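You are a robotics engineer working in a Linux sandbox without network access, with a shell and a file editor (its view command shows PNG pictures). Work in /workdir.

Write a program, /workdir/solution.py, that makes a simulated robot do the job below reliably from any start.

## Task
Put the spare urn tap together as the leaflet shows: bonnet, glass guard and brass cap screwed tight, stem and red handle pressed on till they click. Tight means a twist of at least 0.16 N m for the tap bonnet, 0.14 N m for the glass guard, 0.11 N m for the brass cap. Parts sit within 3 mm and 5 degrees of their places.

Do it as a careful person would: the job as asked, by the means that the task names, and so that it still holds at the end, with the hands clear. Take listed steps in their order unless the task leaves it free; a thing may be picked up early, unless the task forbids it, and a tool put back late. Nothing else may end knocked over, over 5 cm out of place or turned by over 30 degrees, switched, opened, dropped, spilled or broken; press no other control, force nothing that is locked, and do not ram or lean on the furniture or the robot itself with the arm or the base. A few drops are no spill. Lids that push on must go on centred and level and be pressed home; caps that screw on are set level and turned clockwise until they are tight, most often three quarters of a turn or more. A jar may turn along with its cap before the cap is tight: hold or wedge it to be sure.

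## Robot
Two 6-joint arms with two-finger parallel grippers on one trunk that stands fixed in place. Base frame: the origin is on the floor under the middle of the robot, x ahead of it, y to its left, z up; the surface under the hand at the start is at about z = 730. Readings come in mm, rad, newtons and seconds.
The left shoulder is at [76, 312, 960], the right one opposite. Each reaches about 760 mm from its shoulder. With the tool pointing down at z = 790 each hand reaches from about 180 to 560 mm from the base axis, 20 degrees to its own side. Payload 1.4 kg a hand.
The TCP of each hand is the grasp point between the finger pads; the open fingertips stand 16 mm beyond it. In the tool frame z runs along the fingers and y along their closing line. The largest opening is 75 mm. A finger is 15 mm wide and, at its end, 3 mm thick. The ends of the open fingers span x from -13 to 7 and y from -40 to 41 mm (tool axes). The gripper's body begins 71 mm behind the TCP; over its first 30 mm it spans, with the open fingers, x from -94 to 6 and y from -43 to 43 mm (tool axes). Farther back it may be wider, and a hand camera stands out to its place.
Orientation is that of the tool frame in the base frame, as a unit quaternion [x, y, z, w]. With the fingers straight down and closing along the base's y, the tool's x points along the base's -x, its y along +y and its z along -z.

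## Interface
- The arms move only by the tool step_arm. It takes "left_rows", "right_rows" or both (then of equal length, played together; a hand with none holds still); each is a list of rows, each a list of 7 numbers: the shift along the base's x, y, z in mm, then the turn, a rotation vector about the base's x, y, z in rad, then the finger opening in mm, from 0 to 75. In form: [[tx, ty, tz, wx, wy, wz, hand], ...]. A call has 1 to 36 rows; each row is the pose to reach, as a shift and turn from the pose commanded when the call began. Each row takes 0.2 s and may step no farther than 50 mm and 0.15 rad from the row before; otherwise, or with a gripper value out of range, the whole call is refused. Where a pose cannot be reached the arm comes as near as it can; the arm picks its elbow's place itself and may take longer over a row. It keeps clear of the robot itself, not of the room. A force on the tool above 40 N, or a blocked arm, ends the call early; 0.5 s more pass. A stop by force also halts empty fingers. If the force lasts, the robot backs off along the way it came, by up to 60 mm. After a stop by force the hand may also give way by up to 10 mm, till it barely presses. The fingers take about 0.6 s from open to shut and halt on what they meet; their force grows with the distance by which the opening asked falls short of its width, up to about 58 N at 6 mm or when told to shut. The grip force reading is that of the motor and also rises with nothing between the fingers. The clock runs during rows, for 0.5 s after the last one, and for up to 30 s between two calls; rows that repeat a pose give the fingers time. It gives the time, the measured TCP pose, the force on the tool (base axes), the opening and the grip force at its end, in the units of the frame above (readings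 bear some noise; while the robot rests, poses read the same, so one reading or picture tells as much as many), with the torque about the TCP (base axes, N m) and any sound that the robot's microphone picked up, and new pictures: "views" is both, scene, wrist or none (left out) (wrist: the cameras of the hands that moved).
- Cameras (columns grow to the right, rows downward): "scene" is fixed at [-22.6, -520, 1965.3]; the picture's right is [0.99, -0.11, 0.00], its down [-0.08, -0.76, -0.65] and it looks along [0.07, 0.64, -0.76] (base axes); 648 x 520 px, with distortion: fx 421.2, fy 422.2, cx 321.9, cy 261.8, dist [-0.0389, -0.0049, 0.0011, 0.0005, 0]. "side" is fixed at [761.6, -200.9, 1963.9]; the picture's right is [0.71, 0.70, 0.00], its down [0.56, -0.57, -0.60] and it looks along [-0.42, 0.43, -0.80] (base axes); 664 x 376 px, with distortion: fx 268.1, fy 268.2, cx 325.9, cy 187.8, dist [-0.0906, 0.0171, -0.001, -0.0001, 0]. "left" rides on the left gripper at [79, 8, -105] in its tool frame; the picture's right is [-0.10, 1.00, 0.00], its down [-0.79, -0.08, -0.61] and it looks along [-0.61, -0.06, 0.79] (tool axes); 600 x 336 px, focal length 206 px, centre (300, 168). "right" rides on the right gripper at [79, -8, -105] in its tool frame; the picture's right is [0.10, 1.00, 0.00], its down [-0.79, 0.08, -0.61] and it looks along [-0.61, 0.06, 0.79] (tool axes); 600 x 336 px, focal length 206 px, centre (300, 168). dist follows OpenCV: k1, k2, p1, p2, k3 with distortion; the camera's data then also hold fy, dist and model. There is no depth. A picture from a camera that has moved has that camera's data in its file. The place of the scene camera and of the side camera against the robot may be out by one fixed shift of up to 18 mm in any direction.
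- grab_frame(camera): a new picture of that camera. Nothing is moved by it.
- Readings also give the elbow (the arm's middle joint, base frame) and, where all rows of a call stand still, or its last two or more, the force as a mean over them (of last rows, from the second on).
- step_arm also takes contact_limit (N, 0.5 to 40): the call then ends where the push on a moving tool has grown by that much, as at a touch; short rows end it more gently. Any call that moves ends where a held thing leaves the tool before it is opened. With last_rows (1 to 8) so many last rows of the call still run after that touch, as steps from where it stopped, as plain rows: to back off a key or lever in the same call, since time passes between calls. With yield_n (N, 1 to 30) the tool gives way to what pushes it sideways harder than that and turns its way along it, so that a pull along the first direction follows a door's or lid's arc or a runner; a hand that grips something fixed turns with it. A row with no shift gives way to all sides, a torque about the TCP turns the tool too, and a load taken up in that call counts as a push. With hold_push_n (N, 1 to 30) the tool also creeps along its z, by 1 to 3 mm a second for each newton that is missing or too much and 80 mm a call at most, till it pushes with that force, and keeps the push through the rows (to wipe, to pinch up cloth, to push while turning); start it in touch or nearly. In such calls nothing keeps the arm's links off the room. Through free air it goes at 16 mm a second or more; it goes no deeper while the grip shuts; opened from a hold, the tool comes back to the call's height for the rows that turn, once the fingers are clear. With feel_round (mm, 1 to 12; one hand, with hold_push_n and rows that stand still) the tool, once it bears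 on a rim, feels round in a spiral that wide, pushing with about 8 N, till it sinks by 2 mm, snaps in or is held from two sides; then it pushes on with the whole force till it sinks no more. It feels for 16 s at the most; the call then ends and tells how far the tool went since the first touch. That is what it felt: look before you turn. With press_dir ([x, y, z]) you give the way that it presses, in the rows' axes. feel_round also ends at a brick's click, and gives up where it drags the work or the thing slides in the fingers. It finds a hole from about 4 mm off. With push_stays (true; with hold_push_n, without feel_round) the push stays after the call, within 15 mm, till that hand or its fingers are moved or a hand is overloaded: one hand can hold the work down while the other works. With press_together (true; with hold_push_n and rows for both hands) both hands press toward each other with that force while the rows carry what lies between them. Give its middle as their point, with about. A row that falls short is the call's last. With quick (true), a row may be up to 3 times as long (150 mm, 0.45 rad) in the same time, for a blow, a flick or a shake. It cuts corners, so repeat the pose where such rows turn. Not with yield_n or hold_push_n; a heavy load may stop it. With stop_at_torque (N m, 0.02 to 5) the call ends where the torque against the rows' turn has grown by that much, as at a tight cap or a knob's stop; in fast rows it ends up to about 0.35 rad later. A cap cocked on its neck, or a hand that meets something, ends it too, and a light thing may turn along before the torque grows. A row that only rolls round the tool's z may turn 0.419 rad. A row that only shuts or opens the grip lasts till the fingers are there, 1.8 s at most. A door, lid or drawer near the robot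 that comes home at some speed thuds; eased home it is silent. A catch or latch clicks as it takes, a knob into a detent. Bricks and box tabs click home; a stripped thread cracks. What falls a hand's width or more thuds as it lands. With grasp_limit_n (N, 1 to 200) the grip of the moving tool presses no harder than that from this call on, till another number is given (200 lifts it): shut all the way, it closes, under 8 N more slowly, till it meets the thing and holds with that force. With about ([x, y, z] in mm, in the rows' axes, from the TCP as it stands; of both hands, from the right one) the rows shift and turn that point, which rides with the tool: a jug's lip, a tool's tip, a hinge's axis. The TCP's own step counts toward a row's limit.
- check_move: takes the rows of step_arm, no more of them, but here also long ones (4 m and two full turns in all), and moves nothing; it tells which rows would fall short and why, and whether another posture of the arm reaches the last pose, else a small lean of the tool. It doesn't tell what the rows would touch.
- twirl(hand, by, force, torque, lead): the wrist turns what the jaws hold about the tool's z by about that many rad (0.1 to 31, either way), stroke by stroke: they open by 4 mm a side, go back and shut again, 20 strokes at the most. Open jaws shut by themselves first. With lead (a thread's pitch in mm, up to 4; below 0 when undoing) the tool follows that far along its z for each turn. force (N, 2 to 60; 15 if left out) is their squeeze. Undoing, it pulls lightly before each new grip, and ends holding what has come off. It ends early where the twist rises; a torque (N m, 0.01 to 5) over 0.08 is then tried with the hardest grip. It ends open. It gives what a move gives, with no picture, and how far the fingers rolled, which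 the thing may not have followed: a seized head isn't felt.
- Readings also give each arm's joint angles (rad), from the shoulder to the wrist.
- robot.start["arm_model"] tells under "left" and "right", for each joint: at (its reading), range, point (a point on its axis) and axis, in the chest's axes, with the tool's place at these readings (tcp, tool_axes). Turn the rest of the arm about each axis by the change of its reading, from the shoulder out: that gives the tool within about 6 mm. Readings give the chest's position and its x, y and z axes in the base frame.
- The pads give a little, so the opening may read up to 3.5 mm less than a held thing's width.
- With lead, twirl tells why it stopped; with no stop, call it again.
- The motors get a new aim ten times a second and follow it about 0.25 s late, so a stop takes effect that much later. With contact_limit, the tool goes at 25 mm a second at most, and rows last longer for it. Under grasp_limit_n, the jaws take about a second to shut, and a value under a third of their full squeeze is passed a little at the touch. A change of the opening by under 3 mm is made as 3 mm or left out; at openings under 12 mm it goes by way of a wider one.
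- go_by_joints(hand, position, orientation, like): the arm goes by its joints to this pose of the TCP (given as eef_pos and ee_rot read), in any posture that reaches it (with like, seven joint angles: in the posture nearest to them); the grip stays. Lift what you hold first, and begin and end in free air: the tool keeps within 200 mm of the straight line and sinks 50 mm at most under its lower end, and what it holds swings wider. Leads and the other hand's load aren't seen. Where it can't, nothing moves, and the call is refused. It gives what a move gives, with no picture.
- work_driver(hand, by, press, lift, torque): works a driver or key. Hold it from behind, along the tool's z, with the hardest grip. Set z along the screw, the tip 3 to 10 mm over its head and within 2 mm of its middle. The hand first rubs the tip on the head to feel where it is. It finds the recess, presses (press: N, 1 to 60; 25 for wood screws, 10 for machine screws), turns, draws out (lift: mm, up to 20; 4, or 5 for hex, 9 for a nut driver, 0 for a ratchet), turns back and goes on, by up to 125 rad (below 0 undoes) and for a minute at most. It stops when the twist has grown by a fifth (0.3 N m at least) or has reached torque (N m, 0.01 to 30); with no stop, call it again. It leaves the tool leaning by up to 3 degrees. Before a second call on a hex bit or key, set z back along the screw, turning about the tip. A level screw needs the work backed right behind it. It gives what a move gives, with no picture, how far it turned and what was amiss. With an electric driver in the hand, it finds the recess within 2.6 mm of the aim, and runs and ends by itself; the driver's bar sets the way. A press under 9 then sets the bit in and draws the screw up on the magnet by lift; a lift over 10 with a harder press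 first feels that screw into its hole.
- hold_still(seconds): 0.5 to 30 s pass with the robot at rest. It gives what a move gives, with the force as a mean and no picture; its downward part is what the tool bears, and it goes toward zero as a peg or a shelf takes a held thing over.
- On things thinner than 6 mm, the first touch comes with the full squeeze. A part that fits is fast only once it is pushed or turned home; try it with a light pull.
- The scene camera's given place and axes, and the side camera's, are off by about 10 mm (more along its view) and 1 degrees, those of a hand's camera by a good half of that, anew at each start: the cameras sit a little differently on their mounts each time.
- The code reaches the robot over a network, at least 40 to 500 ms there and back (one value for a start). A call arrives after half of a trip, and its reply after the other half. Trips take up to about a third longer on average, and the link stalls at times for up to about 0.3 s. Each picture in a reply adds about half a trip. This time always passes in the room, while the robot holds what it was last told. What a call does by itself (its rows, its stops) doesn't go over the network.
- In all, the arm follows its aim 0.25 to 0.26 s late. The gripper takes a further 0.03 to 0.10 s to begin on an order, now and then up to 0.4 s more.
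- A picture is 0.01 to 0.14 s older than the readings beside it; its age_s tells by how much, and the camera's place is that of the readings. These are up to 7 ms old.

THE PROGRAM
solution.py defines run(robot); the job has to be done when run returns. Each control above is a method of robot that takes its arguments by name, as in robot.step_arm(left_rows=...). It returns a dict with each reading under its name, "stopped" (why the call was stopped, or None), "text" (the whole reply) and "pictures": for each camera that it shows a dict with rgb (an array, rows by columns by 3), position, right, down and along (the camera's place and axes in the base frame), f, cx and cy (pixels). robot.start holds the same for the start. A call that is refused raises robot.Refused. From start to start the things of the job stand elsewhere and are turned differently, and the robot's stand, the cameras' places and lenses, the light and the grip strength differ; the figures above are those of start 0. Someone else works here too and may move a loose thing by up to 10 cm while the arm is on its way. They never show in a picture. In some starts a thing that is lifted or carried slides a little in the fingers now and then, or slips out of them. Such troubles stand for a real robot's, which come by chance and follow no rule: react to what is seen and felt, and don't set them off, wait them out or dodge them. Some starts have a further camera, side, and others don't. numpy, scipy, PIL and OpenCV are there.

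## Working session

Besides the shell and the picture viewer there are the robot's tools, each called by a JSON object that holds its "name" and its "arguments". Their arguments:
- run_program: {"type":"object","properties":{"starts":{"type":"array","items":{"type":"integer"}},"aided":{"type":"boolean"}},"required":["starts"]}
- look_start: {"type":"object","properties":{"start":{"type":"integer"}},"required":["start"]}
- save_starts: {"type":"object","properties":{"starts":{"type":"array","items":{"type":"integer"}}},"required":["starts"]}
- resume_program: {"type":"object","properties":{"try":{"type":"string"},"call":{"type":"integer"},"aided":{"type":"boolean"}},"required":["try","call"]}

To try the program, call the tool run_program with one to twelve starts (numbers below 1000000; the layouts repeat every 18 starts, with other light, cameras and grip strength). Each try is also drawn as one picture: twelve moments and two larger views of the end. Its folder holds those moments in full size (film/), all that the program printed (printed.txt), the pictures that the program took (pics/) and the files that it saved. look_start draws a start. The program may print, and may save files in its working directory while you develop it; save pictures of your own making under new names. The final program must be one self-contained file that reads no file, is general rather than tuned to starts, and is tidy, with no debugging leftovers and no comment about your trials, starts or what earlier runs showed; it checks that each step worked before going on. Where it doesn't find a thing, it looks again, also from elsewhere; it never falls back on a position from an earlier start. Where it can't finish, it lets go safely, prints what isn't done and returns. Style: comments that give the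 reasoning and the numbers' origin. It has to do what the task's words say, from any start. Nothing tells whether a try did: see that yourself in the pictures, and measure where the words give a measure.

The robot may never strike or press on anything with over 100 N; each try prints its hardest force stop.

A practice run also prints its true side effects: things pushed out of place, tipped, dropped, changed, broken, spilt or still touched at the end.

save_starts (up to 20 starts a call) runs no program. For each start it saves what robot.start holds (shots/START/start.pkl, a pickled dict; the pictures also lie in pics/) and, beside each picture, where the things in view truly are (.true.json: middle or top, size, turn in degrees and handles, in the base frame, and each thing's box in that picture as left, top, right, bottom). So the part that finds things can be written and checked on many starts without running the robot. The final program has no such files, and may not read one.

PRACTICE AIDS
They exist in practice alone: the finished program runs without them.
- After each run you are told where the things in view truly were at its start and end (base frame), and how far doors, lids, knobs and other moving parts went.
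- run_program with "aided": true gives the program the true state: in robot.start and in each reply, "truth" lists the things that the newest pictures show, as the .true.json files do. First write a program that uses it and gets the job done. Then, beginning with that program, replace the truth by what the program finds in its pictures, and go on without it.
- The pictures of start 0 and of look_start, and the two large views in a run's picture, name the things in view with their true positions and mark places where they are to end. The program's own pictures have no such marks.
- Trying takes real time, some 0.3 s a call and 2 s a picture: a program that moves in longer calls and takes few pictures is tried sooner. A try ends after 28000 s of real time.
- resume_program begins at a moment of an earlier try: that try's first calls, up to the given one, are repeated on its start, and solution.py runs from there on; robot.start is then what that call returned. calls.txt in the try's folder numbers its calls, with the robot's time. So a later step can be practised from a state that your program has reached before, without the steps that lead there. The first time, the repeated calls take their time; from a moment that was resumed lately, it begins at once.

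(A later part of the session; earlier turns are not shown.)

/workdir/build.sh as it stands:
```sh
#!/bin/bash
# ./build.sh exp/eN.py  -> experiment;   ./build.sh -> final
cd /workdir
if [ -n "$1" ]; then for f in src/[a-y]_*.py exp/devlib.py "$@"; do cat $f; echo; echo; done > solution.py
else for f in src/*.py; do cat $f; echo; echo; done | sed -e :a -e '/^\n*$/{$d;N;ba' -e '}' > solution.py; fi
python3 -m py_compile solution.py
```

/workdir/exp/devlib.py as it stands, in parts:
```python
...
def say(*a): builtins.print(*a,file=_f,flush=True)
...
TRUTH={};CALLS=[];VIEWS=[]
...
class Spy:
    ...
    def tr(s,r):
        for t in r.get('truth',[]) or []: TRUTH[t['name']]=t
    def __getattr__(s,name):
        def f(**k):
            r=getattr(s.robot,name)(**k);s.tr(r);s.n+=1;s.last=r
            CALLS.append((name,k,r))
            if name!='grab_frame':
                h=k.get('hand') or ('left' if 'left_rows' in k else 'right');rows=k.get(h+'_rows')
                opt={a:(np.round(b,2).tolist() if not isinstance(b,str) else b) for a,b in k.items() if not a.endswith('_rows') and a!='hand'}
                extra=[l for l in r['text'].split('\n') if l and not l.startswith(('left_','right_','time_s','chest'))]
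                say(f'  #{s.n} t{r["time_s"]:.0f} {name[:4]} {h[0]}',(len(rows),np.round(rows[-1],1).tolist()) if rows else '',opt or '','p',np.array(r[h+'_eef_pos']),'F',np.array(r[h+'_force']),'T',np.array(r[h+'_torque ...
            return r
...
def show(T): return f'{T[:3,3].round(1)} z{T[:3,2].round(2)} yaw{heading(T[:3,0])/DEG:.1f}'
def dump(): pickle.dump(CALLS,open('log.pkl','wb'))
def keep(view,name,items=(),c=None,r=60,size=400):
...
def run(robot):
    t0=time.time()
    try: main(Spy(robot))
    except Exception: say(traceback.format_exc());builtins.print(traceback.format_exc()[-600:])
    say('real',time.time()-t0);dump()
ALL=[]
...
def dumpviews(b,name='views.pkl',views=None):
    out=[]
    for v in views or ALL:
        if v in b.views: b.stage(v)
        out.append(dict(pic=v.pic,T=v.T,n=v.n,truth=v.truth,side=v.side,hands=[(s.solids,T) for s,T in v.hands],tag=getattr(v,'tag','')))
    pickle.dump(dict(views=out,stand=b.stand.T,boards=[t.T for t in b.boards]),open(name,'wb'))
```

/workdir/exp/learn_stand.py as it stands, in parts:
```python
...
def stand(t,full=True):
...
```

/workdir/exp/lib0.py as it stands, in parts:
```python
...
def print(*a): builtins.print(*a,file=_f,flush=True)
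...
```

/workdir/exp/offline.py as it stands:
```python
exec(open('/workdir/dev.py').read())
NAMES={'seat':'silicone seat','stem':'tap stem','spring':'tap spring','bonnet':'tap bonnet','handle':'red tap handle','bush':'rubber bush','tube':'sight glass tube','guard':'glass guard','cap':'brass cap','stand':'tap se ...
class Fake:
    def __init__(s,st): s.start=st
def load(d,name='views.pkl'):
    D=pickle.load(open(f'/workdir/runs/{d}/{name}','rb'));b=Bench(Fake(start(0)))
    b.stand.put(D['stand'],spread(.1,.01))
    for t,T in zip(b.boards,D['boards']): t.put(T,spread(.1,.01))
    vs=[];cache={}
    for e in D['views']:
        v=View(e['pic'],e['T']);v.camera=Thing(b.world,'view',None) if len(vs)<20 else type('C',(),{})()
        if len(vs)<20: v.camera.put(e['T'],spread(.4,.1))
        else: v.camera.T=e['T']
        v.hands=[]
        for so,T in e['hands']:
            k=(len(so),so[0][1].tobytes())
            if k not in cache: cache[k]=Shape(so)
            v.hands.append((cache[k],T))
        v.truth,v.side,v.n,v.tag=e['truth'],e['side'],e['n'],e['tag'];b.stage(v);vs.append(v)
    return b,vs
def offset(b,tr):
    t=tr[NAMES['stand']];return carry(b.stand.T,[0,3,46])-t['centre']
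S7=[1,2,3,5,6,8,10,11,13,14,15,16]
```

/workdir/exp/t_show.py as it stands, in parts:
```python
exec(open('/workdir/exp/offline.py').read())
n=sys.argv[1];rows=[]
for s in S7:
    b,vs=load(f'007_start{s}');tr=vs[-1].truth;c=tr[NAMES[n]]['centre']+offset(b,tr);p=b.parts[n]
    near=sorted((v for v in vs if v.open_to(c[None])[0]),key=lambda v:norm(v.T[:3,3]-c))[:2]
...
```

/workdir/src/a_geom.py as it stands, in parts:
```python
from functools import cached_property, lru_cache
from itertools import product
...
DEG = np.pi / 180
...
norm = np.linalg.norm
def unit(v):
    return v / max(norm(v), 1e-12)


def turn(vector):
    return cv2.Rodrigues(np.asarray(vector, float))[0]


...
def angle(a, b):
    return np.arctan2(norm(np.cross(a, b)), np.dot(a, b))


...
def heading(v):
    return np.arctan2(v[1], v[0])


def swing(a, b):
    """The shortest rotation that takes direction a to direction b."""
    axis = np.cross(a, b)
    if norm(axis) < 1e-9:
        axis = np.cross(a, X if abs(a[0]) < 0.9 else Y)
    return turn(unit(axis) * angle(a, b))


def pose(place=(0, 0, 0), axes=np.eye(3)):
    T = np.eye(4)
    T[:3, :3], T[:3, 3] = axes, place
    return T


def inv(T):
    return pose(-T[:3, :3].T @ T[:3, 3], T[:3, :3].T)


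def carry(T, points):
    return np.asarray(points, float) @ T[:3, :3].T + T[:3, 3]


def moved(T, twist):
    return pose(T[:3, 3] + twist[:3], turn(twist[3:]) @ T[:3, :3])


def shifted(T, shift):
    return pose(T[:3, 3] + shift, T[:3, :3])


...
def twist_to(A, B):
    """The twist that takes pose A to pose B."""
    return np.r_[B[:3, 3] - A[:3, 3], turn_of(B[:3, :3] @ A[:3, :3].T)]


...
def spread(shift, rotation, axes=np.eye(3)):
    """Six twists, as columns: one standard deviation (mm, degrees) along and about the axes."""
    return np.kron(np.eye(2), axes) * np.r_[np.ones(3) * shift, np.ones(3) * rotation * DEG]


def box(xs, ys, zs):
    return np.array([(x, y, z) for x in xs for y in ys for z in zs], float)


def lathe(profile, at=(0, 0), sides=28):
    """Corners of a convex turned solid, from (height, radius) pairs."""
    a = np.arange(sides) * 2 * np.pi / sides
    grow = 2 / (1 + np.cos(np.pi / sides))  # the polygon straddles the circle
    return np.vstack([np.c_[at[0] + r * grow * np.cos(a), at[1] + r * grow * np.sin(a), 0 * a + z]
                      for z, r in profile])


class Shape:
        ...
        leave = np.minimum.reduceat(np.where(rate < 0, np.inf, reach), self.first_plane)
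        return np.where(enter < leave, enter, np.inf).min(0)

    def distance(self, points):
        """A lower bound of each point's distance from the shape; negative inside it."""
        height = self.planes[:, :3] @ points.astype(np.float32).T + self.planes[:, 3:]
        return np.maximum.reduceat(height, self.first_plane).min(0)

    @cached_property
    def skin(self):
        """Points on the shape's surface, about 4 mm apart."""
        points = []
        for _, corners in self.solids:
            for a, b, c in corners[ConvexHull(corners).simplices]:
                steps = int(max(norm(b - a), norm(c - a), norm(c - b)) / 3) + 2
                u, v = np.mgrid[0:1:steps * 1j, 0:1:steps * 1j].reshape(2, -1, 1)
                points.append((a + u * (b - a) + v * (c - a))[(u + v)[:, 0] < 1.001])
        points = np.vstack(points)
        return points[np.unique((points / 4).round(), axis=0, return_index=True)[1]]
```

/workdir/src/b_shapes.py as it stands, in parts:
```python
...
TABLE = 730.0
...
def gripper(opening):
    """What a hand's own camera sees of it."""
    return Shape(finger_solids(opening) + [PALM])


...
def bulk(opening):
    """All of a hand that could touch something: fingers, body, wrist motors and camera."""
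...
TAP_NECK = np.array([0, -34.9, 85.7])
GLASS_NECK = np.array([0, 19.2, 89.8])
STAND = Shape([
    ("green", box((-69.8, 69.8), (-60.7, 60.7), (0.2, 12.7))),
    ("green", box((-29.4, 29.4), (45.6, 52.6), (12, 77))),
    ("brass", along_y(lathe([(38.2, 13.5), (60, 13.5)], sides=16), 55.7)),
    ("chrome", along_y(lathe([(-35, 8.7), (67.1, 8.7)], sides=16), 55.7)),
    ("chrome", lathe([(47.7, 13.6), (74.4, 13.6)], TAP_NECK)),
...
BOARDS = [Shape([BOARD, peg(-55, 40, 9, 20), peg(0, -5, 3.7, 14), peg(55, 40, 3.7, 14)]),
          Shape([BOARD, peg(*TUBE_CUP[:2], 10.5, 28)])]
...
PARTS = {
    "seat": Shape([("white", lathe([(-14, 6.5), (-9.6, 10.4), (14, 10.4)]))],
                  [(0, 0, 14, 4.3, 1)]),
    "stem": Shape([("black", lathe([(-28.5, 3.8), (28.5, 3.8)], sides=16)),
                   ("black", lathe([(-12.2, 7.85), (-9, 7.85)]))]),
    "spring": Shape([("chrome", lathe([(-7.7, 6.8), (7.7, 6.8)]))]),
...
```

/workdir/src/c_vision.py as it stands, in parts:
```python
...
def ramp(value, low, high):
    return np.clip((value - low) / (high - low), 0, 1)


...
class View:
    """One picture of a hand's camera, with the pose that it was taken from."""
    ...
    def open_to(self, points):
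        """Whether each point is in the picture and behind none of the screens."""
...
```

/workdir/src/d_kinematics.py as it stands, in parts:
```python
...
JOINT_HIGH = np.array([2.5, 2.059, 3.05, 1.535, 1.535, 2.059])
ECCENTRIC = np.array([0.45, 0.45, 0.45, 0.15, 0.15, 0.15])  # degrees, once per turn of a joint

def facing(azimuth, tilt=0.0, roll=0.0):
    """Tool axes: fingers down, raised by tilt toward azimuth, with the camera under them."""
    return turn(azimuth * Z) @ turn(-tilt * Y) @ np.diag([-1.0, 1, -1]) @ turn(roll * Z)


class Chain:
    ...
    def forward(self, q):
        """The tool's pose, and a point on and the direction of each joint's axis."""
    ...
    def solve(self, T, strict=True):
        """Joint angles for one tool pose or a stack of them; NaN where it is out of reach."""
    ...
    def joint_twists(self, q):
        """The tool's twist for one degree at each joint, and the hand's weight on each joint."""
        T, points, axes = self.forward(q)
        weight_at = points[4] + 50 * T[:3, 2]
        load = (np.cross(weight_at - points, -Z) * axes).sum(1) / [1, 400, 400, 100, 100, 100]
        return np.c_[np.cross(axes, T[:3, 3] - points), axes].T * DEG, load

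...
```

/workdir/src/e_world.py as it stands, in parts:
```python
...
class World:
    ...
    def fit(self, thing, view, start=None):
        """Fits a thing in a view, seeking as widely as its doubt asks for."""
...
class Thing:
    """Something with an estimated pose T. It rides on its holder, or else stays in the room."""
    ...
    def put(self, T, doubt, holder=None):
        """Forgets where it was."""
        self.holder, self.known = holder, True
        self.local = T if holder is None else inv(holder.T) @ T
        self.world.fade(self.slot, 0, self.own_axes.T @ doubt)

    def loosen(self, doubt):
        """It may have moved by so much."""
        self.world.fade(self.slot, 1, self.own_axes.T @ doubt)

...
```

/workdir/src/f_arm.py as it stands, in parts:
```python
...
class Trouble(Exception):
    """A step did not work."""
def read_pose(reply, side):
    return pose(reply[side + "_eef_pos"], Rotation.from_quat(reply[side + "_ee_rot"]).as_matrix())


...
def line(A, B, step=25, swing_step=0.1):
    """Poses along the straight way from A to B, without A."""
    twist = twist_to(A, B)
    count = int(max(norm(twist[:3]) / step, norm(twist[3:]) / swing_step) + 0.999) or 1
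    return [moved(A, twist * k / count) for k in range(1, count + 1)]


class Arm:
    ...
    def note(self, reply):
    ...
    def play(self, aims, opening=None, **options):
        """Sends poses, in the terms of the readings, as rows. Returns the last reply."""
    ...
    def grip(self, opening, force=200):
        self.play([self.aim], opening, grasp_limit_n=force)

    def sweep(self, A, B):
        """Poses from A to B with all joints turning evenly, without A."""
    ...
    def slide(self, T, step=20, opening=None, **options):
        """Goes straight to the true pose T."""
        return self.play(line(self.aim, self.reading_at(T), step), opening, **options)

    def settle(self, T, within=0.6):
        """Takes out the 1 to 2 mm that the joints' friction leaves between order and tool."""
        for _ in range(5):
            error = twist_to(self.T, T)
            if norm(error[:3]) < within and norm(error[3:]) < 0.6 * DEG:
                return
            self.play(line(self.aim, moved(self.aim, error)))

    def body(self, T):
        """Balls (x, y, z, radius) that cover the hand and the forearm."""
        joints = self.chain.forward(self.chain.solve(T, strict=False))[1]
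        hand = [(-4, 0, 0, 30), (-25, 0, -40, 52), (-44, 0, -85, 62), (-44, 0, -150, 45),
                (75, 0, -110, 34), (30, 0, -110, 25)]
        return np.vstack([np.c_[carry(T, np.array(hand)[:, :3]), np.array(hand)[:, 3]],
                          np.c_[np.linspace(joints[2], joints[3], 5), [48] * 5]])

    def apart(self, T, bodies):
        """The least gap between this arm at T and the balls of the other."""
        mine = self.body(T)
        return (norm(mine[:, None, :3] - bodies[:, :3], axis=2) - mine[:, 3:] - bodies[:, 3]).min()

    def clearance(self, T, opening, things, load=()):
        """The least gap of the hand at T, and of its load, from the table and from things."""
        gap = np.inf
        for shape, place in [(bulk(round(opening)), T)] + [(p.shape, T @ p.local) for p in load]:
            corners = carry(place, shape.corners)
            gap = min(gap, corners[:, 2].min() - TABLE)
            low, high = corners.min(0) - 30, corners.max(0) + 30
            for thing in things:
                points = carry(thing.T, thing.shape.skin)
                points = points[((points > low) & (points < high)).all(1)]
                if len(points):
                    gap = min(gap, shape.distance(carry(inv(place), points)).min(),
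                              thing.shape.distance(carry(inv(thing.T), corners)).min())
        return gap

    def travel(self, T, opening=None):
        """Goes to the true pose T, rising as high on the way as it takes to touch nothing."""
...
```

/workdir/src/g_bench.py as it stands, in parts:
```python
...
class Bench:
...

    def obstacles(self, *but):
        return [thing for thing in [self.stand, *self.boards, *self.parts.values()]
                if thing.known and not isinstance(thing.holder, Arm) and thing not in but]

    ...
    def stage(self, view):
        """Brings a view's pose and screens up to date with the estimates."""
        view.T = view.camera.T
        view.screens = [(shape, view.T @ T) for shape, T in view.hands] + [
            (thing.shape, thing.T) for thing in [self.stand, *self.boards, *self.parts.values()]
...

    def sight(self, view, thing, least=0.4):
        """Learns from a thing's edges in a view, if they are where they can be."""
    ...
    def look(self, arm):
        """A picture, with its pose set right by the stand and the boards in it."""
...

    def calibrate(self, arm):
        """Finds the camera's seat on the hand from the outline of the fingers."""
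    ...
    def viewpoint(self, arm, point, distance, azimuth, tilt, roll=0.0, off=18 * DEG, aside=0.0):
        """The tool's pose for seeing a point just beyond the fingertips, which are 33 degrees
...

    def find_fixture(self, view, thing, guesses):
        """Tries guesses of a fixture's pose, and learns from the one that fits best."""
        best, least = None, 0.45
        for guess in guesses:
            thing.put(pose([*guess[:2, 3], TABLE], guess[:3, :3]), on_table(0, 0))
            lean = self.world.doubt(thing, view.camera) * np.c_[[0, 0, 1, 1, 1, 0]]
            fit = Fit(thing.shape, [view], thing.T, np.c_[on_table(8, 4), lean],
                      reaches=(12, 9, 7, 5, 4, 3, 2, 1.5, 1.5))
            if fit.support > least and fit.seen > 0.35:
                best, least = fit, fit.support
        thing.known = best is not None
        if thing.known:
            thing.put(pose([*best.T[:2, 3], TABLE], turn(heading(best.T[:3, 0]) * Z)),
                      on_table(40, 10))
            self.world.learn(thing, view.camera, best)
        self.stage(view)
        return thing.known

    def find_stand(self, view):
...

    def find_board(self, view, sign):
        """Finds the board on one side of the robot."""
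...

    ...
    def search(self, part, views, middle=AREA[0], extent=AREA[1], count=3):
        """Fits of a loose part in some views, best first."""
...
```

```bash
cd /workdir && cat > src/h_plan.py <<'E'
# ----------------------------------------------------------------------------------------------
# The steps of the leaflet, and the choice of how to hold each part
# ----------------------------------------------------------------------------------------------
class Step:
    """How one part is fitted. Heights are in mm above the table.

    neck is the axis that it goes on, and home the height of its middle once it is fitted. gates
    are the tight places on its way down, as (what it meets, that thing's point, the height on
    the part's own axis that meets it). grips are the heights on its axis where it can be held,
    each with a cost. finish is "drop", "click" or "screw"."""

    def __init__(self, name, neck, home, gates, grips, squeeze, finish, tight=0.0):
        self.name, self.neck, self.home, self.gates = name, neck, home, gates
        self.grips, self.squeeze, self.finish, self.tight = grips, squeeze, finish, tight


STEPS = [
    Step("seat", TAP_NECK, 71, [("stand", TAP_NECK, -10)], {9: 0, 6: 0.5}, 12, "drop"),
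    Step("stem", TAP_NECK, 97, [("seat", 14 * Z, -28.5)], {12: 0, 20: 0.3, 3: 0.5}, 25, "click"),
    Step("spring", TAP_NECK, 96, [("stem", 28.5 * Z, -7.7)], {4: 0, 6: 0.3}, 10, "drop"),
    Step("bonnet", TAP_NECK, 96, [("stem", 28.5 * Z, 15), ("stand", TAP_NECK, -20)],
         {14: 0, -5: 0.3}, 25, "screw", 0.16),
    Step("handle", TAP_NECK, 144, [("stem", 28.5 * Z, -28)], {5: 0, 16: 0.3, -5: 0.3}, 25, "click"),
    Step("bush", GLASS_NECK, 83, [("stand", GLASS_NECK, -6.9)], {6: 0}, 12, "drop"),
    Step("tube", GLASS_NECK, 123, [("bush", 6.9 * Z, -45)], {15: 0, 30: 0.2, 0: 0.3}, 15, "drop"),
    Step("guard", GLASS_NECK, 128, [("tube", 45 * Z, -48.5), ("stand", GLASS_NECK, -48.5)],
         {5: 0, 20: 0.3, 33: 0.8}, 35, "screw", 0.14),
    Step("cap", GLASS_NECK, 177, [("guard", 48.5 * Z, -8)], {3: 0}, 25, "screw", 0.11)]
SPINS = np.array([pose(axes=turn(a * Z)) for a in np.arange(0, 360, 10) * DEG])
REGRASP = 3.0  # the cost of setting a part down and taking it anew


def girth(shape, height, spin=np.eye(4)):
    """A part's width between the pads, which span some 10 mm of it."""
    points = shape.skin[abs(shape.skin[:, 2] - height) < 5]
    return np.ptp(points @ spin[:3, 1])


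class Grasp:
    """A way to hold a part. held is the part's pose in the tool's frame, but for its spin."""

    def __init__(self, arm, held, width, cost=0.0):
        self.arm, self.held, self.width, self.cost = arm, held, width, cost
        self.opening = width + 11

    @classmethod
    def all(cls, arms, step):
        """The pads close across the part's axis, whose lower end leans from the fingers' way
        toward the camera. The deeper the part lies between the pads, the safer it is."""
        shape = PARTS[step.name]
        return [cls(arm, pose((-1.5, 0, depth), turn((lean + 180) * DEG * Y)) @ pose(-height * Z),
                    girth(shape, height, SPINS[9]), cost + (depth - 8) / 8)
                for arm in arms for lean in np.arange(-172.5, 180, 7.5)
                for height, cost in step.grips.items() for depth in (8, 11, 13.5)]

    def tools(self, P, spins=SPINS):
        """The tool's poses with the part at P (one pose or a stack), for each spin."""
        return P[..., None, :, :] @ spins @ inv(self.held)

    def strain(self, tools):
        """The cost of tool poses by joints and table alone."""
        chain = self.arm.chain
        q = chain.solve(tools)
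        room = chain.room(q)
        corners = bulk(round(self.opening)).hull
        low = (tools[..., 2, :3] @ corners.T).min(-1) + tools[..., 2, 3] - TABLE
        cost = 0.2 / np.maximum(room, 0.01) + 0.5 * q[..., 4] ** 2 + 0.1 * q[..., 5] ** 2
        return np.where((room > 0.08) & (low > 0.5), cost, np.inf)

    def crowding(self, T, things):
        """The cost of the hand's nearness to things, at T and on its way there."""
        cost = 0.0
        for back in (0, 20):
            at = T @ pose(-back * Z)
            for thing in things:
                gap = self.arm.clearance(at, self.opening, [thing], table=False)
                if thing.shape in BOARDS:  # the fingertips may come close to what a part lies on
                    gap += 3
                if gap < (-4 if thing.name in PARTS and thing.holder is None else 1.5):
                    return np.inf
                cost = max(cost, max(0, 6 - gap) ** 2 / 8)
        return cost

    def best(self, poses, things, spins=SPINS, limit=np.inf):
        """The cheapest spin for holding the part at all these poses: its cost, and the tool's
        pose at the last of them."""
        tools = self.tools(np.array(poses), spins)
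        strain = self.strain(tools).max(0)
        best = np.inf, None
        for k in np.argsort(strain):
            if strain[k] >= min(limit, best[0]):
                break
            cost = strain[k] + self.crowding(tools[-1, k], things)
            if cost < best[0]:
                best = cost, tools[-1, k]
        return best


class Plan:
    """How a part gets from where it lies to its place: in one grasp, or by way of the table.

    The necks are far out, so the hand must lean forward there by 30 degrees or more. A part that
    can't be taken in such a grasp is first laid on the free table, turned to suit."""

    def __init__(self, bench, step):
        self.bench, self.step, self.part = bench, step, bench.parts[step.name]
        self.things = bench.obstacles(self.part)
        self.grasps = Grasp.all(bench.arms, step)
        self.spins = SPINS[::9] if step.name == "handle" else SPINS
        self.rests = self.free_rests()
        own = np.array([grasp.cost for grasp in self.grasps])[:, None]
        self.rest_costs = np.array([grasp.strain(grasp.tools(self.rests, self.spins[::1])).min(1)
                                    for grasp in self.grasps]) + own
        self.final = np.array([self.fitting(grasp)[0] for grasp in self.grasps])
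        self.to_go = self.final
        for _ in range(3):
            self.worth = REGRASP + (self.rest_costs + self.to_go[:, None]).min(0)
            self.to_go = np.minimum(self.final, (self.rest_costs + self.worth).min(1))

    def free_rests(self):
        """Poses in which the part can be left on the free table in front of the boards."""
        corners = self.part.shape.corners
        ways = [turn(a * Z) @ turn(np.pi / 2 * Y) @ turn(np.pi / 2 * Z)
                for a in np.arange(0, 360, 30) * DEG]
        if np.ptp(corners[:, 2]) < 1.5 * np.ptp(corners[:, 0]):
            ways.append(np.eye(3))
        places = [np.array([x, y, TABLE]) for x, y in
                  ((290, 0), (300, 170), (300, -170), (310, 300), (310, -300))]
        return np.array([pose(place - (corners @ R[2]).min() * Z, R) for R in ways
                         for place in places if all(
            thing.shape.distance(carry(inv(thing.T), [place]))[0] > 60 for thing in self.things)])

    def at_height(self, height):
        return self.bench.stand.T @ pose([*self.step.neck[:2], height])

    def lowest(self, grasp):
        """The height of the part's middle when it is home or the fingers are on the neck."""
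        tips = carry(inv(grasp.held), gripper(round(grasp.width)).corners)
        tips = tips[norm(tips[:, :2], axis=1) < 30]
        return max(self.step.home, self.step.neck[2] + 2 - tips[:, 2].min())

    def fitting(self, grasp):
        """The cost of fitting the part in this grasp, and the tool's pose at the end of it."""
        lean = angle(-grasp.held[:3, 2], Z)
        if lean > 100 * DEG:
            return np.inf, None
        thing, point, meets = self.step.gates[0]
        top = carry(self.bench.thing(thing).T, point)[2] - TABLE - self.part.shape.corners[:, 2].min()
        things = [thing for thing in self.things if thing is not self.bench.stand] + [
            self.bench.surround(self.step.neck)]
        cost, T = grasp.best([self.at_height(top + 20), self.at_height(self.lowest(grasp))], things)
        return cost + lean ** 2, T

    def take(self):
        """The grasp to take the part in, and the tool's pose for it."""
        P = self.part.T
        poses = [shifted(P, 30 * Z), P]
        bounds = self.to_go + [grasp.cost + grasp.strain(grasp.tools(np.array(poses), self.spins)
                                                         ).max(0).min() for grasp in self.grasps]
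        best = np.inf, None, None
        for k in np.argsort(bounds):
            if bounds[k] >= best[0]:
                break
            grasp, rest = self.grasps[k], self.to_go[k] + self.grasps[k].cost
            cost, T = grasp.best(poses, self.things, self.spins, best[0] - rest)
            if cost + rest < best[0]:
                best = cost + rest, grasp, T
        if best[1] is None:
            raise Trouble(f"no hand can take the {self.part.name} where it lies")
        self.cost = best[0]
        return best[1:]

    def leave(self, grasp):
        """The cost of going on by way of the table, and the tool's pose for setting down."""
        best = np.inf, None
        for k in np.argsort(self.worth):
            cost, T = grasp.best([self.rests[k]], self.things, self.spins, best[0] - self.worth[k])
            if cost + self.worth[k] < best[0]:
                best = cost + self.worth[k], T
        return best
E
python3 - <<'E'
import re
p='/workdir/src/a_geom.py';s=open(p).read()
s=s.replace('''    @cached_property
    def skin(self):''','''    @cached_property
    def hull(self):
        return self.corners[ConvexHull(self.corners).vertices]

    @cached_property
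    def skin(self):''')
open(p,'w').write(s)
p='/workdir/src/f_arm.py';s=open(p).read()
s=s.replace("def clearance(self, T, opening, things, load=()):","def clearance(self, T, opening, things, load=(), table=True):")
s=s.replace("            gap = min(gap, corners[:, 2].min() - TABLE)\n","            gap = min(gap, corners[:, 2].min() - TABLE if table else np.inf)\n")
open(p,'w').write(s)
p='/workdir/src/g_bench.py';s=open(p).read()
s=s.replace('''    def obstacles(self, *but):''','''    def thing(self, name):
        return self.stand if name == "stand" else self.parts[name]

    def surround(self, neck):
        return self.stand

    def obstacles(self, *but):''')
open(p,'w').write(s)
E
cat > exp/t_plan.py <<'E'
exec(open('/workdir/exp/offline.py').read())
import time
for s in [int(a) for a in sys.argv[1].split(',')]:
    b,vs=load(f'007_start{s}');tr=vs[-1].truth;off=offset(b,tr)
    f=f'/tmp/parts{s}.pkl'
    if not os.path.exists(f):
        D={}
        for n in ['handle','bush','cap','bonnet','seat','stem','guard','tube','spring']:
            p=b.parts[n];t=tr[NAMES[n]];c=t['centre']+off;fits=[f_ for f_ in b.search(p,vs,c[:2],(45,45)) if abs(angle(f_.T[:3,2],Z)/DEG-t['tilt'])<20 and norm(f_.T[:3,3]-c)<6]
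            D[n]=fits[0].T if fits and t['tilt']>3 else pose(c)
        pickle.dump(D,open(f,'wb'))
    for n,T in pickle.load(open(f,'rb')).items(): b.parts[n].put(T,spread(1,1))
    print('start',s,b.stand.place.round(),heading(b.stand.T[:3,0])//DEG)
    def d(g): return f'{g.arm.side[0]} a{(np.arctan2(-g.held[0,2],-g.held[2,2]))/DEG:.0f} c{g.cost:.1f}'
    for st in STEPS:
        t0=time.time();pl=Plan(b,st);p=pl.part
        try:
            g,T=pl.take();k=pl.grasps.index(g);direct=pl.final[k]<=pl.to_go[k]
            kb=np.argmin(pl.final)
            print(f'  {st.name:7s} tilt{angle(p.T[:3,2],Z)/DEG:4.0f} cost{pl.cost:5.1f} {d(g)}', 'direct' if direct else 'via', f'final{pl.final[k]:.1f} best {d(pl.grasps[kb])} {pl.final[kb]:.1f}',f'{time.time()-t0:.1f}s',flush=True)
        except Trouble as e: print('  ',e,pl.final.min())
        p.put(pl.at_height(st.home),spread(1,1),b.stand)
E
export OMP_NUM_THREADS=1; time python3 exp/t_plan.py 1
```

```text
start 1 [554.  46. 730.] 112.0
  seat    tilt   0 cost  1.8 l a38 c0.0 direct final1.6 best l a38 c1.2 1.5 3.8s
  stem    tilt 104 cost  7.9 l a120 c1.2 via finalinf best l a38 c1.2 0.7 2.6s
  spring  tilt   0 cost  1.6 l a38 c0.3 direct final1.0 best l a38 c0.7 0.8 2.1s
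  bonnet  tilt   0 cost  1.1 l a38 c0.0 direct final0.8 best l a38 c1.0 0.8 2.0s
  handle  tilt  99 cost  7.2 l a120 c0.7 via finalinf best l a38 c1.0 0.8 1.6s
  bush    tilt   0 cost  1.8 r a38 c0.0 direct final1.2 best l a30 c0.7 0.9 2.4s
  tube    tilt   0 cost  1.2 r a38 c0.0 direct final0.8 best l a30 c1.0 0.6 2.0s
  guard   tilt  98 cost  3.0 r a82 c0.0 direct final2.5 best l a38 c0.7 0.8 1.9s
  cap     tilt   0 cost  1.1 l a38 c0.0 direct final0.7 best l a38 c0.7 0.7 0.7s
real	0m24.161s
user	0m23.807s
sys	0m0.238s
```

```bash
cd /workdir && export OMP_NUM_THREADS=1; (python3 exp/t_plan.py 2,3,5,6,8 > /tmp/p1.txt 2>&1 &) ; python3 exp/t_plan.py 10,11,13,14,15,16 > /tmp/p2.txt 2>&1; cat /tmp/p1.txt /tmp/p2.txt | awk '/^start/{printf "\n%s: ",$0;next} {gsub(/tilt +/,"t");gsub(/cost +/,"");printf "%s %s %s %s%s %s (%s%s %s)| ",$1,$2,$3,$4,$5,$7,$10,$11,$13}'
```

```text
start 2 [514. -36. 730.] -180.0: seat t93 7.2 la128 via (la30 1.1)| stem t73 2.6 la-30 direct (ra30 0.6)| spring t0 1.3 la30 direct (ra30 0.6)| bonnet t0 0.9 la38 direct (ra30 0.6)| handle t100 9.1 la-98 via (ra30 0.6)| bush t0 1.2 ra30 direct (ra22 0.8)| tube t0 0.8 ra22 direct (ra30 0.5)| guard t97 3.2 ra-52 direct (ra38 0.7)| cap t21 1.4 ra52 direct (ra30 0.6)| 
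start 3 [516. 101. 730.] 23.0: seat t0 1.6 la30 direct (la22 1.1)| stem t99 4.9 la60 direct (la30 0.5)| spring t0 1.2 la30 direct (la30 0.5)| bonnet t0 1.0 la38 direct (la30 0.5)| handle t98 5.7 la90 direct (la30 0.6)| bush t0 1.6 ra45 direct (la22 0.7)| tube t0 1.3 ra45 direct (la22 0.4)| guard t90 6.3 ra-45 via (la30 0.6)| cap t0 1.6 ra45 direct (la22 0.5)| 
start 5 [519. 130. 730.] 129.0: seat t0 1.4 la22 direct (la22 1.2)| stem t90 2.5 la52 direct (la22 0.5)| spring t0 1.1 la22 direct (la22 0.5)| bonnet t22 1.3 la22 direct (la22 0.5)| handle t91 5.4 la-52 direct (la30 0.5)| bush t0 1.8 ra45 direct (la22 0.7)| tube t0 1.1 la38 direct (la22 0.4)| guard t90 3.0 ra82 direct (la30 0.6)| cap t0 1.0 la22 direct (la22 0.5)| 
start 6 [533. -25. 731.] -98.0: seat t0 1.6 la30 direct (ra22 1.0)| stem t100 8.1 la128 via (ra30 0.5)| spring t0 1.3 la30 direct (ra30 0.5)| bonnet t0 1.0 la38 direct (ra30 0.5)| no hand can takethe where (0.5488146815332352 )| bush t0 3.0 ra45 direct (ra38 1.2)| tube t0 1.0 ra38 direct (ra38 0.7)| guard t82 3.4 ra75 direct (ra45 1.0)| cap t0 1.3 ra38 direct (ra38 0.8)| 
start 8 [518.  35. 731.] -3.0: seat t86 2.5 la60 direct (la30 1.1)| stem t94 4.8 la60 direct (la30 0.6)| spring t0 1.5 la30 direct (la30 0.6)| bonnet t0 0.9 la38 direct (la30 0.6)| handle t98 4.9 la82 direct (la30 0.7)| bush t0 1.4 la38 direct (la22 0.8)| tube t0 1.2 ra38 direct (la30 0.5)| guard t93 4.8 ra90 direct (la38 0.7)| cap t0 1.3 ra38 direct (la30 0.6)| 
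start 10 [541.  25. 730.] 32.0: seat t0 1.9 la38 direct (ra38 1.4)| stem t104 9.5 la135 via (ra38 0.7)| spring t0 1.4 la45 direct (ra38 0.8)| bonnet t0 1.1 la45 direct (ra38 0.8)| handle t101 8.1 la105 via (ra38 0.8)| bush t37 1.5 ra38 direct (la30 0.9)| tube t0 1.1 ra38 direct (la30 0.6)| guard t93 4.3 ra82 direct (la38 0.8)| cap t0 1.5 ra45 direct (la38 0.7)| 
start 11 [567. -45. 730.] -33.0: seat t0 2.0 la45 direct (ra30 1.2)| stem t100 7.3 la135 via (ra30 0.6)| spring t0 1.8 la45 direct (ra30 0.6)| bonnet t0 1.1 ra45 direct (ra30 0.6)| handle t97 8.2 la120 via (ra30 0.6)| bush t0 2.0 ra38 direct (la45 1.3)| tube t0 1.2 ra38 direct (ra38 0.8)| guard t92 4.1 ra75 direct (ra45 1.1)| cap t0 1.3 ra45 direct (ra45 0.9)| 
start 13 [480.  42. 730.] -158.0: seat t0 1.3 la15 direct (la22 0.9)| stem t103 8.9 la-105 via (la22 0.4)| spring t0 1.2 la15 direct (la22 0.4)| bonnet t22 1.6 la52 direct (la22 0.4)| handle t96 8.5 la-98 via (la22 0.4)| bush t92 5.8 ra75 direct (la22 0.8)| tube t0 0.9 ra30 direct (la22 0.5)| guard t0 1.0 ra38 direct (la30 0.7)| cap t0 1.0 ra38 direct (la30 0.6)| 
start 14 [537.   3. 730.] -146.0: seat t80 2.8 la45 direct (la30 1.1)| stem t101 4.6 la75 direct (la30 0.5)| spring t0 1.2 la30 direct (la30 0.6)| bonnet t17 1.3 la45 direct (la30 0.6)| handle t92 5.5 la-52 direct (la30 0.6)| bush t0 3.6 ra38 direct (ra30 1.1)| tube t0 1.1 ra38 direct (ra38 0.7)| guard t90 1.9 ra52 direct (ra45 0.9)| cap t23 2.0 la38 direct (ra38 0.8)| 
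start 15 [542. -77. 730.] -125.0: seat t90 3.3 la75 direct (ra22 1.0)| stem t96 5.2 la82 direct (ra22 0.5)| spring t0 1.6 la38 direct (ra30 0.5)| bonnet t14 1.2 la45 direct (ra30 0.5)| handle t101 7.2 la105 via (ra30 0.5)| bush t0 1.2 ra30 direct (ra30 0.9)| tube t0 0.9 ra30 direct (ra30 0.6)| guard t0 1.1 ra38 direct (ra38 0.8)| cap t0 1.2 ra30 direct (ra38 0.7)| 
start 16 [515.  50. 730.] -119.0: seat t0 1.3 la15 direct (la15 0.9)| stem t98 5.4 la82 direct (la22 0.4)| spring t0 1.0 la30 direct (la22 0.4)| bonnet t0 0.8 la30 direct (la22 0.4)| handle t98 7.2 la97 via (la22 0.4)| bush t0 1.4 ra38 direct (la22 0.9)| tube t0 1.2 ra38 direct (la30 0.6)| guard t95 5.3 ra135 via (la38 0.8)| cap t17 2.3 ra38 direct (la38 0.7)| 
```

```bash
cd /workdir && python3 - <<'E'
p='/workdir/src/a_geom.py';s=open(p).read()
s=s.replace("from functools import","from copy import copy\nfrom functools import")
open(p,'w').write(s)
p='/workdir/src/f_arm.py';s=open(p).read()
a=s.index("    def settle(");b=s.index("    def body(")
s=s[:a]+'''    def correct(self, T, **options):
        """Adds to the order what the tool lacks to be at the true pose T."""
        return self.play(line(self.aim, moved(self.aim, twist_to(self.T, T)), 5, 0.05), **options)

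    def settle(self, T, within=0.5):
        """Takes out the 1 to 2 mm that the joints' friction leaves between order and tool."""
        for _ in range(5):
            error = twist_to(self.T, T)
            if norm(error[:3]) < within and norm(error[3:]) < 0.6 * DEG:
                return
            self.correct(T)

    def glide(self, T, step=3.0):
        """Goes straight to T in short moves, each of which makes up for the one before. Returns
        whether it got there; if not, something is in the way and is pressed by a few newtons."""
        way, start, behind = unit(T[:3, 3] - self.place), self.T, 0.0
        for k, point in enumerate(line(start, T, step) + [T] * 2):
            if norm(self.place - T[:3, 3]) < 0.6:
                break
            if self.correct(point)["stopped"]:
                raise Trouble(f"the {self.side} arm was stopped")
            lack = (point[:3, 3] - self.place) @ way
            behind = behind + lack if lack > 0.6 else 0.0
            if behind > (7 if k < 2 else 4):  # friction takes up 4 mm where the joints turn back
                return False
        return True

'''+s[b:]
open(p,'w').write(s)
p='/workdir/src/g_bench.py';s=open(p).read()
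s=s.replace('''    def find_fixture(self''','''    def vantage(self, arm, points, merit, distances, ignored=()):
        """The tool's pose from which its camera sees these points best; merit rates the lines of
        sight. None if there is no such pose."""
        middle, other, things = points.mean(0), self.other(arm), self.obstacles()
        bodies = other.body(other.T)
        tools = np.array([
            self.viewpoint(arm, middle, distance, arm.azimuth(middle) + azimuth * DEG, tilt * DEG,
                           aside=aside * DEG) for distance, azimuth, tilt, aside in
            product(distances, range(-75, 76, 15), range(-15, 70, 12), (-35, 0, 35))])
        sights = middle - (tools @ arm.camera.local)[:, :3, 3]
        scores = merit(sights / norm(sights, axis=1)[:, None]) / norm(sights, axis=1)
        scores *= ramp(arm.chain.room(arm.chain.solve(tools)), 0.1, 0.3)
        probe, best, chosen = copy(self.views[-1]), 0, None
        for k in np.argsort(-scores):
            T = tools[k]
            if scores[k] <= best:
                break
            if arm.apart(T, bodies) < 30 or arm.clearance(T, arm.opening, things) < 20:
                continue
            probe.T = T @ arm.camera.local
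            probe.screens = [(arm.shape, T), (bulk(round(other.opening)), other.T)] + [
                (thing.shape, thing.T) for thing in things if thing not in ignored]
            score = scores[k] * probe.open_to(points).mean() ** 2
            if score > best:
                best, chosen = score, T
        return chosen

    def find_fixture(self''')
open(p,'w').write(s)
E
cat > src/i_find.py <<'E'
# ----------------------------------------------------------------------------------------------
# Finding the stand and the parts
# ----------------------------------------------------------------------------------------------
def home(arm):
    return pose([270, arm.sign * 380, 930], facing(0))


def go(arm, T, opening=None):
    """Travels, after sending the other arm home if it is in the way."""
    other = arm.bench.other(arm)
    bodies = other.body(other.T)
    if min(arm.apart(P, bodies) for P in arm.sweep(arm.T, T)[2:] + [T]) < 25 and not other.load:
        other.travel(home(other))
    arm.travel(T, opening)


def peek(arm, point, distance, azimuth, tilt):
    """A look at a point, leaning farther than asked where the arm is too short."""
    bench = arm.bench
    tools = [bench.viewpoint(arm, np.array(point), distance, azimuth * DEG, (tilt + more) * DEG)
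             for more in range(0, 45, 5)]
    go(arm, next((T for T in tools if arm.room(T) > 0.1), tools[-1]))
    return bench.look(arm)


def survey(bench):
    """Finds the fixtures, and then the parts, in a round of pictures by each hand."""
    for arm in bench.arms:
        arm.play(arm.sweep(arm.aim, home(arm)))
        for opening in (75, 20):
            arm.grip(opening)
            bench.calibrate(arm)
        arm.grip(0)
    for arm, board in zip(bench.arms, bench.boards):
        side = arm.sign
        for x, y in ((540, 110), (540, 240), (480, 20), (600, 180)):
            if not (board.known and bench.stand.known):
                view = peek(arm, (x, side * y, TABLE), 400, -side * 15, 15)
                board.known or bench.find_board(view, side)
                bench.stand.known or bench.find_stand(view)
        if not (board.known and bench.stand.known):
            raise Trouble("the stand or a board is not in sight")
        for x, y, azimuth in ((60, 50, 20), (-60, 50, 15), (-60, -50, -15), (60, -50, -15),
                              (0, 0, 0)):
            peek(arm, board.place + [x, side * y, 0], 230, side * azimuth, 5 + x / 5)
        peek(arm, bench.stand.place + 20 * Z, 300, -side * 35, 15)
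        peek(arm, bench.stand.place + 40 * Z, 240, -side * 50, 40)
        arm.travel(home(arm))
    # What is easy to tell goes first, so that it isn't taken for something else.
    for name in ("handle", "bush", "cap", "bonnet", "seat", "stem", "guard", "tube", "spring"):
        part = bench.parts[name]
        fits = bench.search(part, bench.views)
        part.leads = [fit.T[:3, 3] for fit in fits]
        if fits and fits[0].support > 0.3:
            part.put(fits[0].T, spread(2, 5))


def close_looks(bench, part, middle):
    """Two pictures of a place from near by, with lines of sight well apart."""
    arm = min(bench.arms, key=lambda arm: norm(arm.chain.base - middle) + 1e3 * len(arm.load))
    reach = min(part.shape.radius, 25)
    points = middle + box((-reach, reach), (-reach, reach), (5,))
    views = []

    def merit(sights):
        steep = np.exp(-((sights[:, 2] + 0.75) / 0.3) ** 2)  # some 50 degrees down
        return steep * np.prod([ramp(1 - sights @ unit(middle - view.T[:3, 3]), -0.02, 0.35)
                                for view in views], axis=0)

    for _ in range(2):
        T = bench.vantage(arm, points, merit, (150, 180, 220, 280), [part])
        if T is not None:
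            go(arm, T)
            views.append(bench.look(arm))
    return views


def locate(bench, part):
    """Makes sure of where a loose part is and which way round."""
    leads, tried = [part.place] * part.known + part.leads, []
    while leads and len(tried) < 6:
        middle = leads.pop(0)
        if any(norm(middle - place) < 20 for place in tried):
            continue
        tried.append(middle)
        part.known = False
        views = close_looks(bench, part, middle)
        fits = bench.search(part, views, middle[:2], (40, 40))
        if fits and fits[0].support > 0.5:
            part.put(fits[0].T, spread(2, 5))
            for view in views:
                bench.sight(view, part)
            return
        leads = [fit.T[:3, 3] for fit in bench.search(part, views, middle[:2], (150, 150))[:1]
                 if fit.support > 0.3] + leads
    raise Trouble(f"the {part.name} is not in sight")
E
cat > src/j_handle.py <<'E'
# ----------------------------------------------------------------------------------------------
# Taking, laying down and fitting parts
# ----------------------------------------------------------------------------------------------
def slack(arm, shift, rotation):
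    """The doubt of a part between the pads, which leave it free only in their own plane."""
    return spread([shift, 0.1, shift], rotation * np.array([0.15, 1, 0.15]), arm.T[:3, :3])


def take(bench, part, grasp, T, squeeze):
    """Takes a loose part, looking again and again on the way, as it may be moved meanwhile."""
    arm, planned = grasp.arm, part.T
    pad = carry(inv(planned), carry(T, grasp.held[:3, 3] * 0))

    def goal(back):
        R = swing(planned[:3, 2], part.T[:3, 2]) @ T[:3, :3]
        return pose(part.place - R @ grasp.held[:3, 3], R) @ pose(-back * Z)

    def check():
        part.loosen(spread(0.7, 1.5))
        if not bench.sight(bench.look(arm), part, 0.35).good:
            raise Trouble(f"the {part.name} is not where it was")

    go(arm, goal(50), grasp.opening)
    check()
    arm.slide(goal(20), step=10)
    check()
    arm.glide(goal(0), step=5)
    check()
    arm.glide(goal(0))
    arm.grip(0, squeeze)
    if abs(arm.opening + 1 - grasp.width) > 4:
        arm.grip(grasp.opening)
        arm.slide(goal(50))
        raise Trouble(f"the fingers missed the {part.name}")
    held = inv(arm.T) @ part.T
    held[:3, :3] = swing(held[:3, 2], held[:3, 2] * [1, 0, 1]) @ held[:3, :3]
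    held[1, 3] = 0
    part.put(arm.T @ held, slack(arm, 1.5, 4), arm)
    arm.slide(shifted(arm.T, 35 * Z), step=8)
    inspect(bench, arm, part)


def inspect(bench, arm, part):
    """Looks at how the part sits in the hand."""
    part.loosen(slack(arm, 1.5, 4))
    if not bench.sight(bench.look(arm), part, 0.3).good:
        raise Trouble(f"the {part.name} is not in the hand as it should be")


def let_go(arm, part, opening, holder=None):
    """Opens the hand and draws it back along the fingers."""
    part.put(part.T, spread(1, 2), holder)
    arm.grip(opening)
    arm.slide(arm.T @ pose(-45 * Z), step=10)


def lay(bench, part, grasp, T):
    """Sets the part down on the table."""
    arm = grasp.arm
    go(arm, shifted(T, 20 * Z))
    inspect(bench, arm, part)
    above = carry(part.T, part.shape.corners)[:, 2].min() - TABLE
    arm.glide(shifted(arm.T, -(above + 1.5) * Z), step=4)
    let_go(arm, part, grasp.opening)


class Fitting:
    """Brings a part that is in the hand down onto its neck, with both hands' cameras watching."""

    def __init__(self, bench, step, grasp, T):
        self.bench, self.step, self.grasp, self.axes = bench, step, grasp, T[:3, :3]
        self.part, self.arm = bench.parts[step.name], grasp.arm
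        self.observer = None

    @property
    def height(self):
        return self.part.place[2] - self.bench.stand.place[2]

    def gate(self, number):
        """A gate's place, and the height of the part's middle as it gets there."""
        name, point, meets = self.step.gates[number]
        place = carry(self.bench.thing(name).T, point)
        return place, place[2] - self.bench.stand.place[2] - meets

    def tool(self, height, over):
        """The tool's pose with the part upright at this height, over that point."""
        held = self.part.local
        R = swing(self.axes @ held[:3, 2], self.bench.stand.T[:3, 2]) @ self.axes
        return pose([*over[:2], self.bench.stand.place[2] + height] - R @ held[:3, 3], R)

    def post_observer(self, place):
        """The hand's own camera can't tell distance well; the other one looks from the side."""
        bench, other = self.bench, self.bench.other(self.arm)
        own = unit((place - self.arm.camera.place) * [1, 1, 0])
        points = place + lathe([(-3, 8), (10, 8), (20, 8)], sides=4)

        def merit(sights):
            return abs(np.cross(own, sights)[:, 2]) * np.exp(-((sights[:, 2] + 0.45) / 0.5) ** 2)

        other.grip(0)
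        T = bench.vantage(other, points, merit, (150, 180, 220, 280),
                          [bench.thing(gate[0]) for gate in self.step.gates])
        if T is not None:
            other.travel(T)
            self.observer = other

    def watch(self, shift=0.5):
        bench = self.bench
        self.part.loosen(slack(self.arm, shift, 2 * shift))
        for arm in filter(None, (self.arm, self.observer)):
            view = bench.look(arm)
            for thing in [bench.thing(name) for name, _, _ in self.step.gates] + [self.part]:
                if thing is not bench.stand:
                    view.fits[thing] = bench.sight(view, thing, 0.3)

    def approach(self):
        place, _ = self.gate(0)
        top = place[2] - self.bench.stand.place[2] - self.part.shape.corners[:, 2].min()
        go(self.arm, self.tool(top + 20, place))
        inspect(self.bench, self.arm, self.part)
        self.arm.slide(self.tool(top + 10, place))
        self.post_observer(place)
        self.watch(1)

    def enter(self, number, until):
        """Passes a gate, and goes on down to a height."""
        arm = self.arm
        place, meets = self.gate(number)
        arm.glide(self.tool(meets + 3, place))
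        self.watch()
        place, meets = self.gate(number)
        arm.glide(self.tool(meets + 1, place))
        arm.settle(self.tool(self.height, place), 0.4)
        return arm.glide(self.tool(until, place), step=2)

    def push(self, force):
        """The order that makes the tool press down with this force, where it is."""
        arm = self.arm
        q = arm.chain.solve(arm.aim, strict=False)
        twists = arm.chain.joint_twists(q)[0] / DEG
        wrench = np.r_[-force * Z, np.cross(self.part.place - arm.place, -force * Z)]
        return arm.chain.forward(q + twists.T @ wrench / JOINT_STIFFNESS)[0]
E
python3 - <<'E'
p='/workdir/src/d_kinematics.py';s=open(p).read()
s=s.replace("ECCENTRIC =","JOINT_STIFFNESS = 1e3 * np.array([330, 330, 330, 13.5, 13.5, 11])  # N mm per rad, from pushing\nECCENTRIC =")
open(p,'w').write(s)
p='/workdir/exp/devlib.py';s=open(p).read()
s=s.replace("not l.startswith(('left_','right_','time_s','chest'))]","not l.startswith(('left_','right_','time_s','chest')) and 'joints allow' not in l]")
s=s.replace("r['stopped'] or '',extra or '')","r['stopped'] or '',extra or '',lag(h,k,r))")
s+='''
B=[]
_bi=Bench.__init__
def _b(self,robot): _bi(self,robot);B.append(self)
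Bench.__init__=_b
def lag(h,k,r):
    if not B or h+'_rows' not in k: return ''
    a=B[0].arms[h=='right'];t=twist_to(moved(a.aim,np.array(k[h+'_rows'][-1][:6])),read_pose(r,h));return 'lag '+str((t*[1,1,1,57,57,57]).round(1))
def checkpoint(b,name):
    th=b.world.things;ix=lambda h:None if h is None else ('a',b.arms.index(h)) if h in b.arms else ('t',th.index(h))
    D=dict(n=b.robot.n,mean=b.world.mean,cov=b.world.cov,things=[(t.name,t.slot,t.local,t.known,ix(t.holder),getattr(t,'leads',[])) for t in th],arms=[(a.aim,a.reading,a.ordered) for a in b.arms],start=START[0],views=[(th.index(v.camera),v.pic) for v in b.views],truth=TRUTH)
    pickle.dump(D,open(f'ck_{name}.pkl','wb'));say('CHECKPOINT',name,'call',b.robot.n)
START=[]
def restore(robot,path):
    D=pickle.load(open(path,'rb'));now=robot.start;robot.start=D['start'];b=Bench(robot);th=b.world.things;robot.n=D['n'];TRUTH.update(D['truth']);START[0]=D['start']
    while len(th)<len(D['things']): Thing(b.world,'view',None)
    for t,(name,slot,local,known,h,leads) in zip(th,D['things']):
        t.slot,t.local,t.known,t.leads=slot,local,known,leads;t.holder=None if h is None else b.arms[h[1]] if h[0]=='a' else th[h[1]]
    b.world.mean,b.world.cov=D['mean'],D['cov']
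    for a,(aim,reading,ordered) in zip(b.arms,D['arms']): a.aim,a.reading,a.ordered=aim,reading,ordered;a.note(now)
    for k,pic in D['views']:
        v=View(pic,th[k].T);v.camera=th[k];v.hands=[];v.pic=pic;b.views.append(v)
    return b
_sight=Bench.sight
def _si(self,view,thing,*a):
    T0=thing.T;f=_sight(self,view,thing,*a)
    if thing.name in PARTS:
        say(f'    sight {view.side[0]} {thing.name} sup{f.support:.2f} seen{f.seen:.2f}','' if f.good else 'BAD','moved',(twist_to(T0,thing.T)*[1,1,1,57,57,57]).round(1),'err',err(self,thing))
        self.stage(view);keep(view,f'{view.n}{view.side[0]}_{thing.name}{f.support:.2f}',[(thing.shape,thing.T)]+[(STAND,self.stand.T)]*bool(norm(thing.place-self.stand.place)<230),thing.place,thing.shape.radius+22,300)
    return f
Bench.sight=_si
def err(b,thing):
    t=TRUTH.get(NAMES[thing.name]);s=TRUTH.get(NAMES['stand'])
    if not t or not s: return ''
    return f"{(thing.place-carry(b.stand.T,[0,3,46])+s['centre']-t['centre']).round(1)} tilt{angle(thing.T[:3,2],Z)/DEG:.0f}:{t['tilt']} z{t['centre'][2]-730:.0f}"
'''
s=s.replace("    try: main(Spy(robot))","    START.append({k:v for k,v in robot.start.items()})\n    try: main(Spy(robot))")
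open(p,'w').write(s)
E
cat > exp/e6.py <<'E'
def fetch(b,st):
    part=b.parts[st.name]
    for attempt in range(6):
        try:
            locate(b,part);say('located',show(part.T),err(b,part))
            pl=Plan(b,st);g,T=pl.take();say('plan',g.arm.side,'alpha',np.arctan2(-g.held[0,2],-g.held[2,2])/DEG,g.held[:3,3],'cost',pl.cost,'w',g.width)
            take(b,part,g,T,st.squeeze)
        except Trouble as e: say('TROUBLE',e);continue
        g=Grasp(g.arm,part.local,g.width);c,T=pl.fitting(g);c2,T2=pl.leave(g);say('fit cost',c,'leave',c2)
        if c<c2+1: return pl,g,T
        lay(b,part,g,T2)
    raise Trouble('no')
def main(robot):
    b=Bench(robot);survey(b);dumpviews(b);say([(n,err(b,p) if p.known else None) for n,p in b.parts.items()])
    checkpoint(b,'survey')
    st=STEPS[0];pl,g,T=fetch(b,st);f=Fitting(b,st,g,T);f.approach();ok=f.enter(0,pl.lowest(g));say('entered',ok,f.height,pl.lowest(g));f.watch()
    let_go(g.arm,f.part,g.opening,b.stand);f.part.put(pl.at_height(st.home),spread([.3,.3,2],1),b.stand)
    for a in b.arms: b.sight(b.look(a),f.part)
    checkpoint(b,'seat')
    st=STEPS[1];pl,g,T=fetch(b,st);f=Fitting(b,st,g,T);f.approach();ok=f.enter(0,st.home);say('entered',ok,f.height);f.watch()
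    checkpoint(b,'stem_in');a=g.arm
    base=a.aim
    for F in (3,6,9,12,16,20,25,30):
        a.aim,now=base,a.aim;P=f.push(F);a.aim=now;r=a.play(line(a.aim,P,4,.03));say('push',F,f.height)
        if 'click' in r['text'] or r['stopped']: break
    f.watch();a.play(line(a.aim,a.reading,4,.03));let_go(a,f.part,g.opening,b.stand)
    for a in b.arms: b.sight(b.look(a),f.part)
    checkpoint(b,'stem');dumpviews(b,'views2.pkl',[v for v in ALL[16:]])
E
./build.sh exp/e6.py
```

```text
(no output)
```

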